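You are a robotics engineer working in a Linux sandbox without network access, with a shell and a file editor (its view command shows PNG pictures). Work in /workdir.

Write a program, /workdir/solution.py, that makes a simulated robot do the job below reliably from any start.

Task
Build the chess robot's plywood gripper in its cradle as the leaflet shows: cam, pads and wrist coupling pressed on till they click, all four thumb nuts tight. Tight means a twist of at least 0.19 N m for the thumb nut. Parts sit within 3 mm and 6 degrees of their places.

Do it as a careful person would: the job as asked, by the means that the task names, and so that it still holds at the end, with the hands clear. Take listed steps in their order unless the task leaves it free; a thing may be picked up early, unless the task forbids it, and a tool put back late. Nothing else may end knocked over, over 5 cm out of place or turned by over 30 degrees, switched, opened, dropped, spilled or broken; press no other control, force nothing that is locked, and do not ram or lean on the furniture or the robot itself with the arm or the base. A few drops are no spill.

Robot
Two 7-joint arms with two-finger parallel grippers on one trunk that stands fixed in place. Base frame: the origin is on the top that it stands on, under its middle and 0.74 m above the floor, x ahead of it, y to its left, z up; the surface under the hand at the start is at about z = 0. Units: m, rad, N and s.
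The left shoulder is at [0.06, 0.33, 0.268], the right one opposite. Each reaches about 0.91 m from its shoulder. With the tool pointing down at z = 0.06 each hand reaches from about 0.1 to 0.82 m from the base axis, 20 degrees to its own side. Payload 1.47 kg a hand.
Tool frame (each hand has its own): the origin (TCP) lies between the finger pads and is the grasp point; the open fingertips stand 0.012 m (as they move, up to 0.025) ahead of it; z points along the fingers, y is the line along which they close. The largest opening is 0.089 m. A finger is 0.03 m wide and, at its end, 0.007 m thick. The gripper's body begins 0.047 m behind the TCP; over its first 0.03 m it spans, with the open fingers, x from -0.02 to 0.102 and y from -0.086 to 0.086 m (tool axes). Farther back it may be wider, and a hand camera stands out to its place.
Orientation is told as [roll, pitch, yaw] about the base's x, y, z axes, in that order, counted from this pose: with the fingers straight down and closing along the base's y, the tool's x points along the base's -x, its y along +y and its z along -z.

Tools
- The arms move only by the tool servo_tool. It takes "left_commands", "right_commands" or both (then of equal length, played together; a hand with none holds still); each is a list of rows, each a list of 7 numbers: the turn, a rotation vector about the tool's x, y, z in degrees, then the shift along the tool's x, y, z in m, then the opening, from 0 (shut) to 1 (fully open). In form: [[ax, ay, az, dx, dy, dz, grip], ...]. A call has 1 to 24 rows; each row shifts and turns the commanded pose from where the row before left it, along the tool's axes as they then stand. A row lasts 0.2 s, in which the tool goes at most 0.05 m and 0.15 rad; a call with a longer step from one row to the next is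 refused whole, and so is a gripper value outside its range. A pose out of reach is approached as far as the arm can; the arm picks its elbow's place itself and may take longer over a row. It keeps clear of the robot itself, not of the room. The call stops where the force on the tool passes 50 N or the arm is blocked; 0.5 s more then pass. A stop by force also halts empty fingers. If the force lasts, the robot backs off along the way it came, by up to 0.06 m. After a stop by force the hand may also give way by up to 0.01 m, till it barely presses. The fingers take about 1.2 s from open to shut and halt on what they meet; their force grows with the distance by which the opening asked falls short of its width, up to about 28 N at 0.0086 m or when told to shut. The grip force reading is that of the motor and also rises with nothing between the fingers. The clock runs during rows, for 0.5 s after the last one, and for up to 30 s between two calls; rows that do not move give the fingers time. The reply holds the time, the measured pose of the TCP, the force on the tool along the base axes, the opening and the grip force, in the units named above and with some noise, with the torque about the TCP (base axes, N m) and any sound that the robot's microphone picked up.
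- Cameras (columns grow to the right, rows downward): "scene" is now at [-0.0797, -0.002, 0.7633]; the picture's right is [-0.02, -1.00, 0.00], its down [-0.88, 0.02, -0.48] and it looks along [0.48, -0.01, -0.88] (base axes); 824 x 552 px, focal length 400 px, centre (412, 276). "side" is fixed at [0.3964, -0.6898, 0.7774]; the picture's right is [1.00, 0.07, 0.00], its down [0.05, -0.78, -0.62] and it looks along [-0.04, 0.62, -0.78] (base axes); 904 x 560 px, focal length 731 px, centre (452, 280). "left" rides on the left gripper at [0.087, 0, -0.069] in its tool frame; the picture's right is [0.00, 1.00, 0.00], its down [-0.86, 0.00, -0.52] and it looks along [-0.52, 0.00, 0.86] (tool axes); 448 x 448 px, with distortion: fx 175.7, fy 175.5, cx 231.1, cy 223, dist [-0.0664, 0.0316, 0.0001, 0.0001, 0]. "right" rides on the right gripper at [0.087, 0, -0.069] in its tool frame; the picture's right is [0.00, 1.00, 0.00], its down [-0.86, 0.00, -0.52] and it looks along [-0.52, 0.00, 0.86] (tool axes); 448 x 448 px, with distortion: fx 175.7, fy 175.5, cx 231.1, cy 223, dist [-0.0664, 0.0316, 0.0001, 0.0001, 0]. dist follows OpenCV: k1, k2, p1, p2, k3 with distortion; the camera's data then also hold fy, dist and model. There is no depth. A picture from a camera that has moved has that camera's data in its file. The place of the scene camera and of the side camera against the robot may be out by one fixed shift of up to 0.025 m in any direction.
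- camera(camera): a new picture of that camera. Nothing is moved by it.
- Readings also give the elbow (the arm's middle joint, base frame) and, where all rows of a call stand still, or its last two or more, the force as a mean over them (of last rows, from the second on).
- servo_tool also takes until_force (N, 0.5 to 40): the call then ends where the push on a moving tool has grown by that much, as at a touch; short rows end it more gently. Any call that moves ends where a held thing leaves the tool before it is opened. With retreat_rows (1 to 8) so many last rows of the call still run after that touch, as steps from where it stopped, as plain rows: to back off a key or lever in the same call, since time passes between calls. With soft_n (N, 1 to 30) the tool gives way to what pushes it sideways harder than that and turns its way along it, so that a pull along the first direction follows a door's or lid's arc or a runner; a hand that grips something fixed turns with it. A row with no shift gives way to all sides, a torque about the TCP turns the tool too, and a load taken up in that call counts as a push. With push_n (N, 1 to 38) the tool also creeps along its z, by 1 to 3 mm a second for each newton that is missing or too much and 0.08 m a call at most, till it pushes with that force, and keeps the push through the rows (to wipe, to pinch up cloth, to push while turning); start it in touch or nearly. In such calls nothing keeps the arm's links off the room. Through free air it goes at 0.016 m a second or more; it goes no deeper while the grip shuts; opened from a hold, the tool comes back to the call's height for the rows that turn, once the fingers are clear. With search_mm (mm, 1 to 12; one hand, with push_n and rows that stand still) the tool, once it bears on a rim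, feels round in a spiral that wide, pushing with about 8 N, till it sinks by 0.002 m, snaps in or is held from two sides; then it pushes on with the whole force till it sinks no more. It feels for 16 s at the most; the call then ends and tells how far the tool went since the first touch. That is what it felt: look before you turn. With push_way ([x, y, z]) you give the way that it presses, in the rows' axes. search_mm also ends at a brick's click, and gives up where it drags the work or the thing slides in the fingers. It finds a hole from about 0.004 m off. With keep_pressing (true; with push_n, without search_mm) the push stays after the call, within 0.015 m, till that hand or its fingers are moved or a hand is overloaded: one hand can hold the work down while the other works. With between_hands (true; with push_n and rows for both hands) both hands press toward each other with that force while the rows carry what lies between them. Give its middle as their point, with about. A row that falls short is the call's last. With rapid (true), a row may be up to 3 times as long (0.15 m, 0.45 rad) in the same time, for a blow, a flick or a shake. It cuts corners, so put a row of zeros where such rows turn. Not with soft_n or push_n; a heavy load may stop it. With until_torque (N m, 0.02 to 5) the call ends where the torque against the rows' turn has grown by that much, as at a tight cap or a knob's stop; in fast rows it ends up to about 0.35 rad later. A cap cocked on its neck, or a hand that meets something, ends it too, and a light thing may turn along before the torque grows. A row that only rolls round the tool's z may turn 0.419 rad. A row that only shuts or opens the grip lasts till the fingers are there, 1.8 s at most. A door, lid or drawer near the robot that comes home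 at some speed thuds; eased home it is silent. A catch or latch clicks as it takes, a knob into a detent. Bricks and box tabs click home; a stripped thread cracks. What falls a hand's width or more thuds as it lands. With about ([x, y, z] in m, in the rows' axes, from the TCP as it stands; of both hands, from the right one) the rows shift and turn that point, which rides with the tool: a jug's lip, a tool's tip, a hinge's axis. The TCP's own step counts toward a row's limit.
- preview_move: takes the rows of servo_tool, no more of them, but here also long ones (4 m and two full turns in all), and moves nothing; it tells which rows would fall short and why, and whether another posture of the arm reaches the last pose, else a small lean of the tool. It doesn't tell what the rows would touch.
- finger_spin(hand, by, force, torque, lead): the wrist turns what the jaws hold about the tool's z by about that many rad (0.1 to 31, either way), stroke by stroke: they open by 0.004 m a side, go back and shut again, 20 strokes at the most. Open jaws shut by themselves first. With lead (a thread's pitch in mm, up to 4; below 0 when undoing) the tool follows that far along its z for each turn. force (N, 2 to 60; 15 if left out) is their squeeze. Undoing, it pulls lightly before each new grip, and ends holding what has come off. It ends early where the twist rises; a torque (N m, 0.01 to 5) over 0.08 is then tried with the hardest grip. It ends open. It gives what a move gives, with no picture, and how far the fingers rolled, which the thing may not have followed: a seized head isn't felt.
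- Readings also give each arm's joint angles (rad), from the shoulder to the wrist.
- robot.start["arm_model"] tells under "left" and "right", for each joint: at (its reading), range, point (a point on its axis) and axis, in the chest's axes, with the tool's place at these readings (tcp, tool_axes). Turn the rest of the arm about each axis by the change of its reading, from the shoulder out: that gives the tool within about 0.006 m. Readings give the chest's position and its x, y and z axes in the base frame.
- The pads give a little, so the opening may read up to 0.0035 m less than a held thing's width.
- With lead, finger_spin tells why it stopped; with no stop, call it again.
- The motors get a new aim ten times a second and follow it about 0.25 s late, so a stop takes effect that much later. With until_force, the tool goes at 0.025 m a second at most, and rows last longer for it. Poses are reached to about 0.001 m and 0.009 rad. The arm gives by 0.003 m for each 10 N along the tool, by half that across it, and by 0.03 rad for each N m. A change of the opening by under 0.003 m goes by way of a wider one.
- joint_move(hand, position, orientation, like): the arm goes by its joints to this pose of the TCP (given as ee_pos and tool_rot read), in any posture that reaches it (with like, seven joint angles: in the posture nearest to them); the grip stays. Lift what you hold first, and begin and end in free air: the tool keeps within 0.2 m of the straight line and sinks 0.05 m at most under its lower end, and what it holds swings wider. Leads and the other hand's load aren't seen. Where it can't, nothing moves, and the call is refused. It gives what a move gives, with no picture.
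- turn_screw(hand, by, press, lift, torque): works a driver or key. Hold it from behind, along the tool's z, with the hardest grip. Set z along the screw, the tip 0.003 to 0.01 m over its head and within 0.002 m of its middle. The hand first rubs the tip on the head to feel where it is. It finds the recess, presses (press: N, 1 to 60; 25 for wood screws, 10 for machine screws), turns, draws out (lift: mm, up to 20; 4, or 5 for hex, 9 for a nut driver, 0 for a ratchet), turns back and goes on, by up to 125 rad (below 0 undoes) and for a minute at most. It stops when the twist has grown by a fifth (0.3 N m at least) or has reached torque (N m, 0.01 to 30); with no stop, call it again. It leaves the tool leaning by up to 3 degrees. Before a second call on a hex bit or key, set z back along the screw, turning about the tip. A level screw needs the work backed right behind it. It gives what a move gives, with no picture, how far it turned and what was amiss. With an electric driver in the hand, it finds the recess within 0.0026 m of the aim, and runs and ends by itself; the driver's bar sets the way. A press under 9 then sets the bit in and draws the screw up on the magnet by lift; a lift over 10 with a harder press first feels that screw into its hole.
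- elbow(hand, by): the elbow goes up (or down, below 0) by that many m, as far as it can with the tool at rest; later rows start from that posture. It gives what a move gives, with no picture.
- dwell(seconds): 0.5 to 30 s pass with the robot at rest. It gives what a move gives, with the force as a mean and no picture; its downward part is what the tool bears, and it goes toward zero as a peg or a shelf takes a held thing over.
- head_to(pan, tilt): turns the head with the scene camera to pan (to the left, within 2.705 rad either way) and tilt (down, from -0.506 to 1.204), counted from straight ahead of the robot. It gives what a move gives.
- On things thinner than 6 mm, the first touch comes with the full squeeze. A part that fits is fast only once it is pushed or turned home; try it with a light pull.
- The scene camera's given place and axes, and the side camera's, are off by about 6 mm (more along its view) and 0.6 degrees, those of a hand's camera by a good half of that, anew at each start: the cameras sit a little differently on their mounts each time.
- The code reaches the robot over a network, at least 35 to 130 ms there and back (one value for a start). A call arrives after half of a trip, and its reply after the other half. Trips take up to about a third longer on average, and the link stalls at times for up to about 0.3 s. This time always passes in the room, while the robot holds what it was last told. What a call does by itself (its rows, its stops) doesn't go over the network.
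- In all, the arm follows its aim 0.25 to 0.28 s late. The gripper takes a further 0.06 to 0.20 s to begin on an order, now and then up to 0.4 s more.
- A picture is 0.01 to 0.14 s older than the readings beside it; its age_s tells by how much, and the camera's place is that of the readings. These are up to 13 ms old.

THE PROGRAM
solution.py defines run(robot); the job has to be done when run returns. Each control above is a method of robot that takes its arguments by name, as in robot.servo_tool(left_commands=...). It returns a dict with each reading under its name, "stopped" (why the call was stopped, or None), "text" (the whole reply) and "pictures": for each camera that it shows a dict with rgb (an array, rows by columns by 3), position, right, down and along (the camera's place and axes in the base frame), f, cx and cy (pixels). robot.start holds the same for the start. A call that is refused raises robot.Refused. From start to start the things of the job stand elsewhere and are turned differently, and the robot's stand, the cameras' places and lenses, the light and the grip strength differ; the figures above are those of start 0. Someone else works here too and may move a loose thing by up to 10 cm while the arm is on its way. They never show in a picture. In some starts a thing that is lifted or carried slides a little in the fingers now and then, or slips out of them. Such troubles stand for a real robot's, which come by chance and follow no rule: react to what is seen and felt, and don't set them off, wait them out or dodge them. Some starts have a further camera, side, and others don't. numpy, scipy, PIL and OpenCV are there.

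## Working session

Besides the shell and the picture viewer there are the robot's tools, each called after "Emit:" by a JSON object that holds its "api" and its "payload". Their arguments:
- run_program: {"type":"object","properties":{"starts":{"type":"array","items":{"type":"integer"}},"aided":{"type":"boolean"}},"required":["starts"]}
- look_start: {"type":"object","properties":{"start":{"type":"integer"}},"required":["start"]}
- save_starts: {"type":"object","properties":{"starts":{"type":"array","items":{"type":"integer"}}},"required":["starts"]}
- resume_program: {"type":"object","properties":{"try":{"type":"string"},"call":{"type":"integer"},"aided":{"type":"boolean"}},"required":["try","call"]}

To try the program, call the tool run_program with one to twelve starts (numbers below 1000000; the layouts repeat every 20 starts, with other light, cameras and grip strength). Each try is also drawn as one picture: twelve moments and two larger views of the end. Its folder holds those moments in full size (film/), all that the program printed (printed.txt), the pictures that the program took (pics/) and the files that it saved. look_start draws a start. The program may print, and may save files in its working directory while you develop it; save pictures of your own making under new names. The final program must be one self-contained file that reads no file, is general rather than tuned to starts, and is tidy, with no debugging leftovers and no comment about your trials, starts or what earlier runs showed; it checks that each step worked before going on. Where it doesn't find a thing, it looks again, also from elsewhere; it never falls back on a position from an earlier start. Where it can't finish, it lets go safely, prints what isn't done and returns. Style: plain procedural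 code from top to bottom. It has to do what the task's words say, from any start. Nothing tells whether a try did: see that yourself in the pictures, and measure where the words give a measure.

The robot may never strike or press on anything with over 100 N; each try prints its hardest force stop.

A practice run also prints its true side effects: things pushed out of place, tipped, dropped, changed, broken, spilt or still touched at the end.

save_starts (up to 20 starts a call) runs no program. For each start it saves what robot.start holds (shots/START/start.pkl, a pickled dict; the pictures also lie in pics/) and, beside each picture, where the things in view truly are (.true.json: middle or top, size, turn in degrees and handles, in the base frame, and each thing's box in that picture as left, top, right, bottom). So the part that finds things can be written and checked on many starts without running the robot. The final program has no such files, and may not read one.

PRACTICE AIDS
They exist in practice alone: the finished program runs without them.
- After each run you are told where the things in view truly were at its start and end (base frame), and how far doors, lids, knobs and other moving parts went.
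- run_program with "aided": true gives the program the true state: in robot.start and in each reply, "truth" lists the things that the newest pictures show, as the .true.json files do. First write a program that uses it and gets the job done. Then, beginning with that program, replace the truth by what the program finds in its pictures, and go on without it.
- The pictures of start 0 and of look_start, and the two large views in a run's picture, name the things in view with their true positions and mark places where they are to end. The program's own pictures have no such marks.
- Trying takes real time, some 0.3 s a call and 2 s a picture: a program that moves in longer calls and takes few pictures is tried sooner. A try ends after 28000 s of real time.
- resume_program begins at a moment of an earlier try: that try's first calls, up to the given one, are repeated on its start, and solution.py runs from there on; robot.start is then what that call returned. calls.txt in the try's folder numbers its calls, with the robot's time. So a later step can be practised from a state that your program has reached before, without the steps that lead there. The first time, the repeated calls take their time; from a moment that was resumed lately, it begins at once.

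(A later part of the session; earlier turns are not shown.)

View /tmp/m.png

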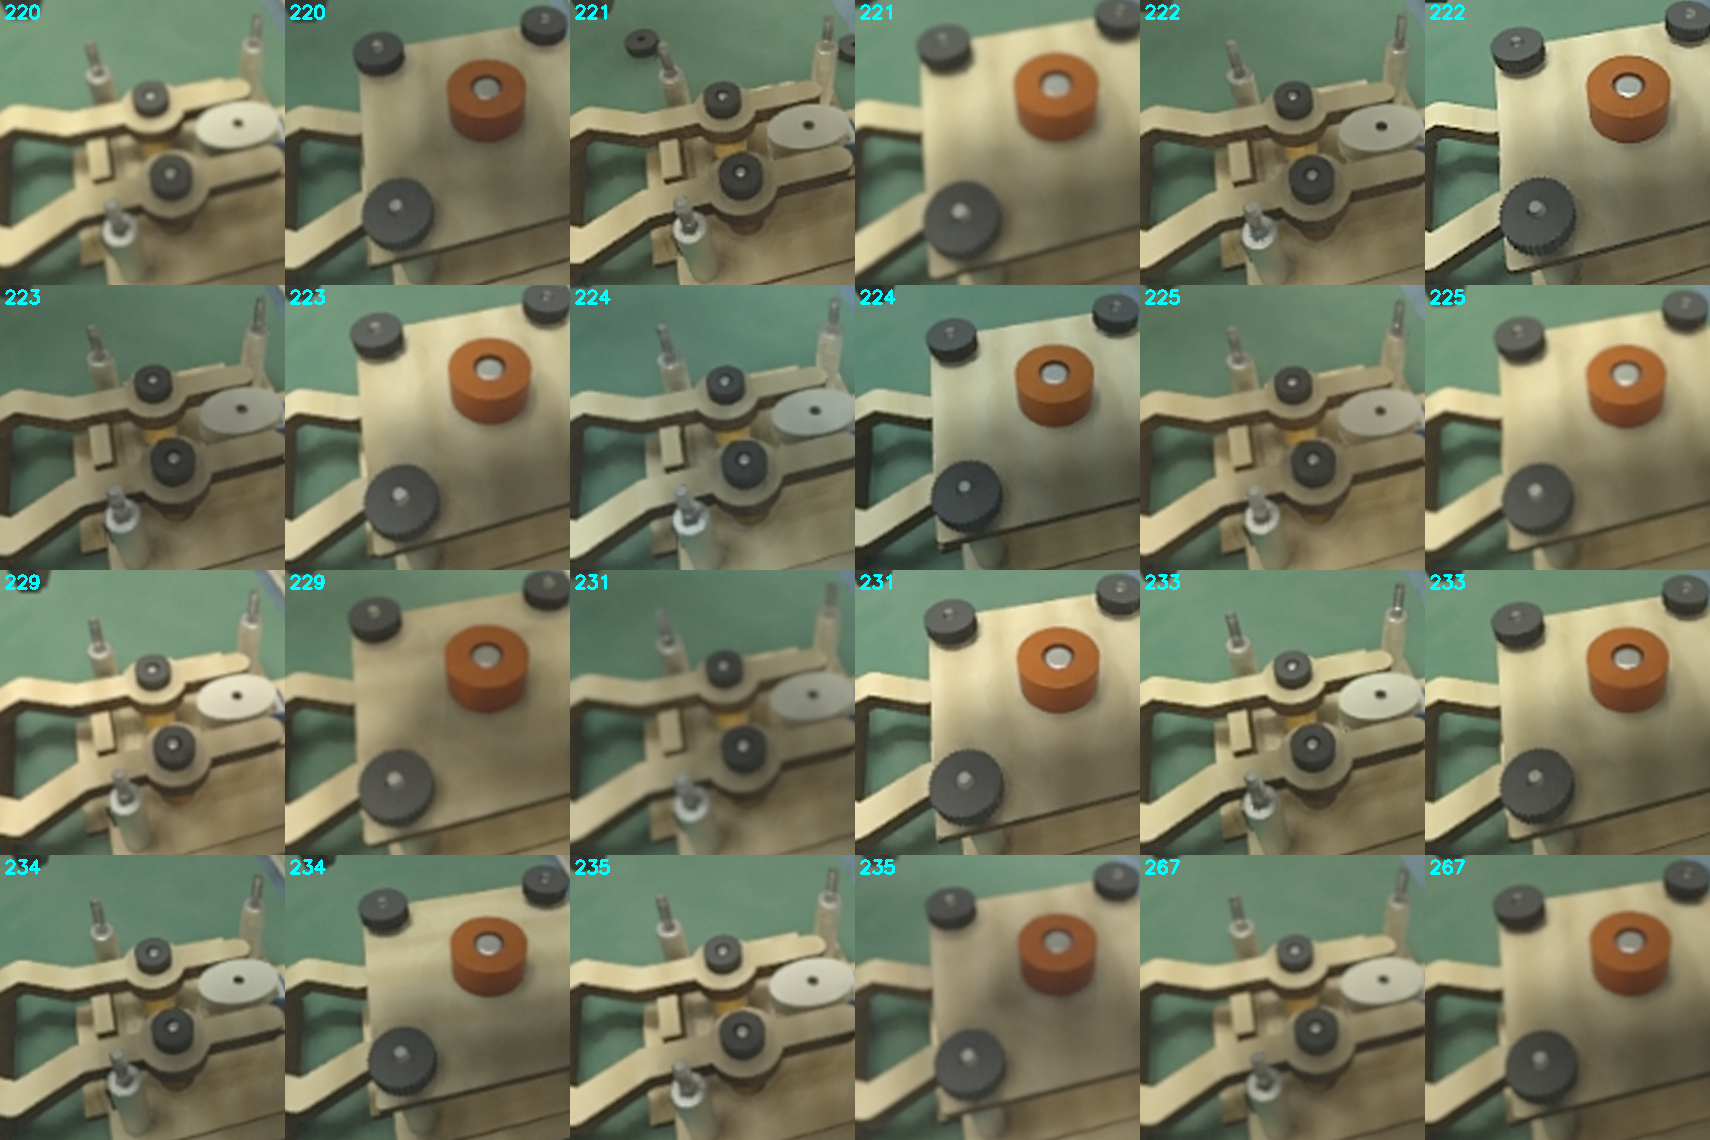

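```bash
cd /workdir && cmp solution.py dev/final_043.py && echo "identical to the tested build" && python3 -m py_compile solution.py && echo compiles && wc -l solution.py && grep -nE "^\s*(import|from) " solution.py && echo "--- file access / aids / leftovers:" && (grep -nE "open\(|np\.load|imread|imwrite|pickle|truth|DEBUG|LOG\b|\.save" solution.py || echo none) && echo "--- mentions of trials/starts in comments:" && (grep -nEi "#.*(trial|start [0-9]|earlier run|try [0-9]|batch)" solution.py || echo none)
```

```text
identical to the tested build
compiles
2170 solution.py
7:import functools
8:import itertools
9:import re
10:import time
12:import cv2
13:import numpy as np
14:from scipy import ndimage
15:from scipy.spatial.transform import Rotation
--- file access / aids / leftovers:
none
--- mentions of trials/starts in comments:
none
```

```bash
cd /workdir && ls -d */ && for f in $(find . -path '*043*' -name printed.txt | sort); do echo "== $f"; cat $f | cut -c1-200 | head -20; done
```

```text
__pycache__/
dev/
pics/
runs/
shots/
start0/
== ./runs/043_start220/printed.txt
The servo is on.
The cam is on, with a click.
The bush is on.
The bush is on.
The left finger is on.
The right finger is on.
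The collar is on.
The collar is on.
The pad is on, with a click.
The pad is on, with a click.
The spacer is on.
The spacer is on.
The spacer is on.
The spacer is on.
Trying again, as the cover is not where it was seen.
Trying again, as the cover has slipped out.
The cover is on.
The nut is on.
The nut took four pulls of 0.25 N m or more.
The nut is on.
== ./runs/043_start221/printed.txt
The servo is on.
The cam is on, with a click.
The bush is on.
The bush is on.
The left finger is on.
The right finger is on.
The collar is on.
The collar is on.
The pad is on, with a click.
The pad is on, with a click.
The spacer is on.
The spacer is on.
The spacer is on.
The spacer is on.
The cover is on.
The nut is on.
The nut took four pulls of 0.31 N m or more.
The nut is on.
The nut took four pulls of 0.28 N m or more.
The nut is on.
== ./runs/043_start222/printed.txt
The servo is on.
Trying again, as the cam has slipped out.
The cam is on, with a click.
The bush is on.
The bush is on.
Trying again, as the left finger has slipped out.
Trying again, as the left finger has slipped out.
The left finger is on.
The right finger is on.
The collar is on.
The collar is on.
The pad is on, with a click.
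The pad is on, with a click.
The spacer is on.
The spacer is on.
The spacer is on.
The spacer is on.
The cover is on.
The nut is on.
The nut took four pulls of 0.24 N m or more.
== ./runs/043_start223/printed.txt
The servo is on.
The cam is on, with a click.
Trying again, as the bush has slipped out.
The bush is on.
The bush is on.
The left finger is on.
The right finger is on.
The collar is on.
The collar is on.
The pad is on, with a click.
The pad is on, with a click.
The spacer is on.
The spacer is on.
Trying again, as the spacer has slipped out.
The spacer is on.
Trying again, as the spacer is not where it was seen.
The spacer is on.
Trying again, as the cover has slipped out.
The cover is on.
The nut is on.
== ./runs/043_start224/printed.txt
The servo is on.
The cam is on, with a click.
The bush is on.
The bush is on.
The left finger is on.
The right finger is on.
The collar is on.
The collar is on.
The pad is on, with a click.
The pad is on, with a click.
The spacer is on.
The spacer is on.
Trying again, as the spacer has slipped out.
The spacer is on.
The spacer is on.
The cover is on.
The nut is on.
The nut took four pulls of 0.31 N m or more.
The nut is on.
The nut took four pulls of 0.30 N m or more.
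== ./runs/043_start225/printed.txt
The servo is on.
The cam is on, with a click.
The bush is on.
The bush is on.
The left finger is on.
Trying again, as the fingers met something on their way down.
The right finger is on.
The collar is on.
The collar is on.
The pad is on, with a click.
The pad is on, with a click.
The spacer is on.
The spacer is on.
The spacer is on.
The spacer is on.
The cover is on.
The nut is on.
The nut took four pulls of 0.22 N m or more.
The nut is on.
The nut took four pulls of 0.22 N m or more.
== ./runs/043_start229/printed.txt
The servo is on.
The cam is on, with a click.
The bush is on.
The bush is on.
The left finger is on.
The right finger is on.
The collar is on.
The collar is on.
The pad is on, with a click.
The pad is on, with a click.
The spacer is on.
The spacer is on.
The spacer is on.
The spacer is on.
The cover is on.
Trying again, as the nut is not where it was seen.
The nut is on.
The nut took four pulls of 0.25 N m or more.
The nut is on.
The nut took four pulls of 0.25 N m or more.
== ./runs/043_start231/printed.txt
The servo is on.
The cam is on, with a click.
The bush is on.
The bush is on.
The left finger is on.
The right finger is on.
The collar is on.
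The collar is on.
The pad is on, with a click.
The pad is on, with a click.
The spacer is on.
The spacer is on.
The spacer is on.
The spacer is on.
The cover is on.
The nut is on.
The nut took four pulls of 0.28 N m or more.
The nut is on.
The nut took four pulls of 0.27 N m or more.
The nut is on.
== ./runs/043_start233/printed.txt
Trying again, as the servo is not where it was seen.
The servo is on.
The cam is on, with a click.
The bush is on.
The bush is on.
The left finger is on.
The right finger is on.
The collar is on.
The collar is on.
The pad is on, with a click.
The pad is on, with a click.
The spacer is on.
The spacer is on.
The spacer is on.
The spacer is on.
The cover is on.
The nut is on.
The nut took four pulls of 0.23 N m or more.
The nut is on.
The nut took four pulls of 0.31 N m or more.
== ./runs/043_start234/printed.txt
The servo is on.
The cam is on, with a click.
The bush is on.
The bush is on.
The left finger is on.
The right finger is on.
The collar is on.
The collar is on.
The pad is on, with a click.
The pad is on, with a click.
The spacer is on.
The spacer is on.
The spacer is on.
The spacer is on.
The cover is on.
The nut is on.
The nut took four pulls of 0.24 N m or more.
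The nut is on.
The nut took four pulls of 0.22 N m or more.
The nut is on.
== ./runs/043_start235/printed.txt
The servo is on.
The cam is on, with a click.
The bush is on.
The bush is on.
The left finger is on.
The right finger is on.
The collar is on.
The collar is on.
The pad is on, with a click.
The pad is on, with a click.
The spacer is on.
The spacer is on.
The spacer is on.
The spacer is on.
The cover is on.
The nut is on.
The nut took four pulls of 0.27 N m or more.
The nut is on.
The nut took four pulls of 0.25 N m or more.
The nut is on.
== ./runs/043_start267/printed.txt
The servo is on.
The cam is on, with a click.
The bush is on.
The bush is on.
The left finger is on.
The right finger is on.
The collar is on.
The collar is on.
Trying again, as the pad has slipped out.
Trying again, as the pad does not click this way up.
The pad is on, with a click.
The pad is on, with a click.
The spacer is on.
The spacer is on.
The spacer is on.
The spacer is on.
The cover is on.
The nut is on.
The nut took four pulls of 0.33 N m or more.
The nut is on.
```

```bash
cd /workdir && for d in runs/043_start*; do echo "$d slips=$(grep -c 'slipped out' $d/printed.txt) clicks=$(grep -c 'with a click' $d/printed.txt) nuts=$(grep -oP 'pulls of \K[0-9.]+' $d/printed.txt | tr '\n' ' ')| $(tail -1 $d/printed.txt | cut -c1-120)"; done; echo; cat runs/043_start*/printed.txt | grep -vE "is on|took four pulls" | sort | uniq -c | sort -rn
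```

```text
runs/043_start220 slips=2 clicks=4 nuts=0.25 0.28 0.28 0.24 | The gripper is built.
runs/043_start221 slips=0 clicks=4 nuts=0.31 0.28 0.31 0.23 | The gripper is built.
runs/043_start222 slips=3 clicks=4 nuts=0.24 0.24 0.22 0.22 | The gripper is built.
runs/043_start223 slips=5 clicks=4 nuts=0.28 0.28 0.31 0.27 | The gripper is built.
runs/043_start224 slips=1 clicks=4 nuts=0.31 0.30 0.25 0.30 | The gripper is built.
runs/043_start225 slips=0 clicks=4 nuts=0.22 0.22 0.23 0.24 | The gripper is built.
runs/043_start229 slips=1 clicks=4 nuts=0.25 0.25 0.24 0.27 | The gripper is built.
runs/043_start231 slips=0 clicks=4 nuts=0.28 0.27 0.23 0.31 | The gripper is built.
runs/043_start233 slips=0 clicks=4 nuts=0.23 0.31 0.24 0.27 | The gripper is built.
runs/043_start234 slips=0 clicks=4 nuts=0.24 0.22 0.25 0.24 | The gripper is built.
runs/043_start235 slips=0 clicks=4 nuts=0.27 0.25 0.27 0.30 | The gripper is built.
runs/043_start267 slips=1 clicks=4 nuts=0.33 0.29 0.24 0.27 | The gripper is built.

     12 The gripper is built.
      4 Trying again, as the nut has slipped out.
      2 Trying again, as the spacer has slipped out.
      2 Trying again, as the left hand does not get there.
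      2 Trying again, as the left finger has slipped out.
      2 Trying again, as the cover has slipped out.
      1 Trying again, as the spacer is not where it was seen.
      1 Trying again, as the servo is not where it was seen.
      1 Trying again, as the pad has slipped out.
      1 Trying again, as the pad does not click this way up.
      1 Trying again, as the nut is not where it was seen.
      1 Trying again, as the fingers met something on their way down.
      1 Trying again, as the cover is not where it was seen.
      1 Trying again, as the cam has slipped out.
      1 Trying again, as the bush has slipped out.
```

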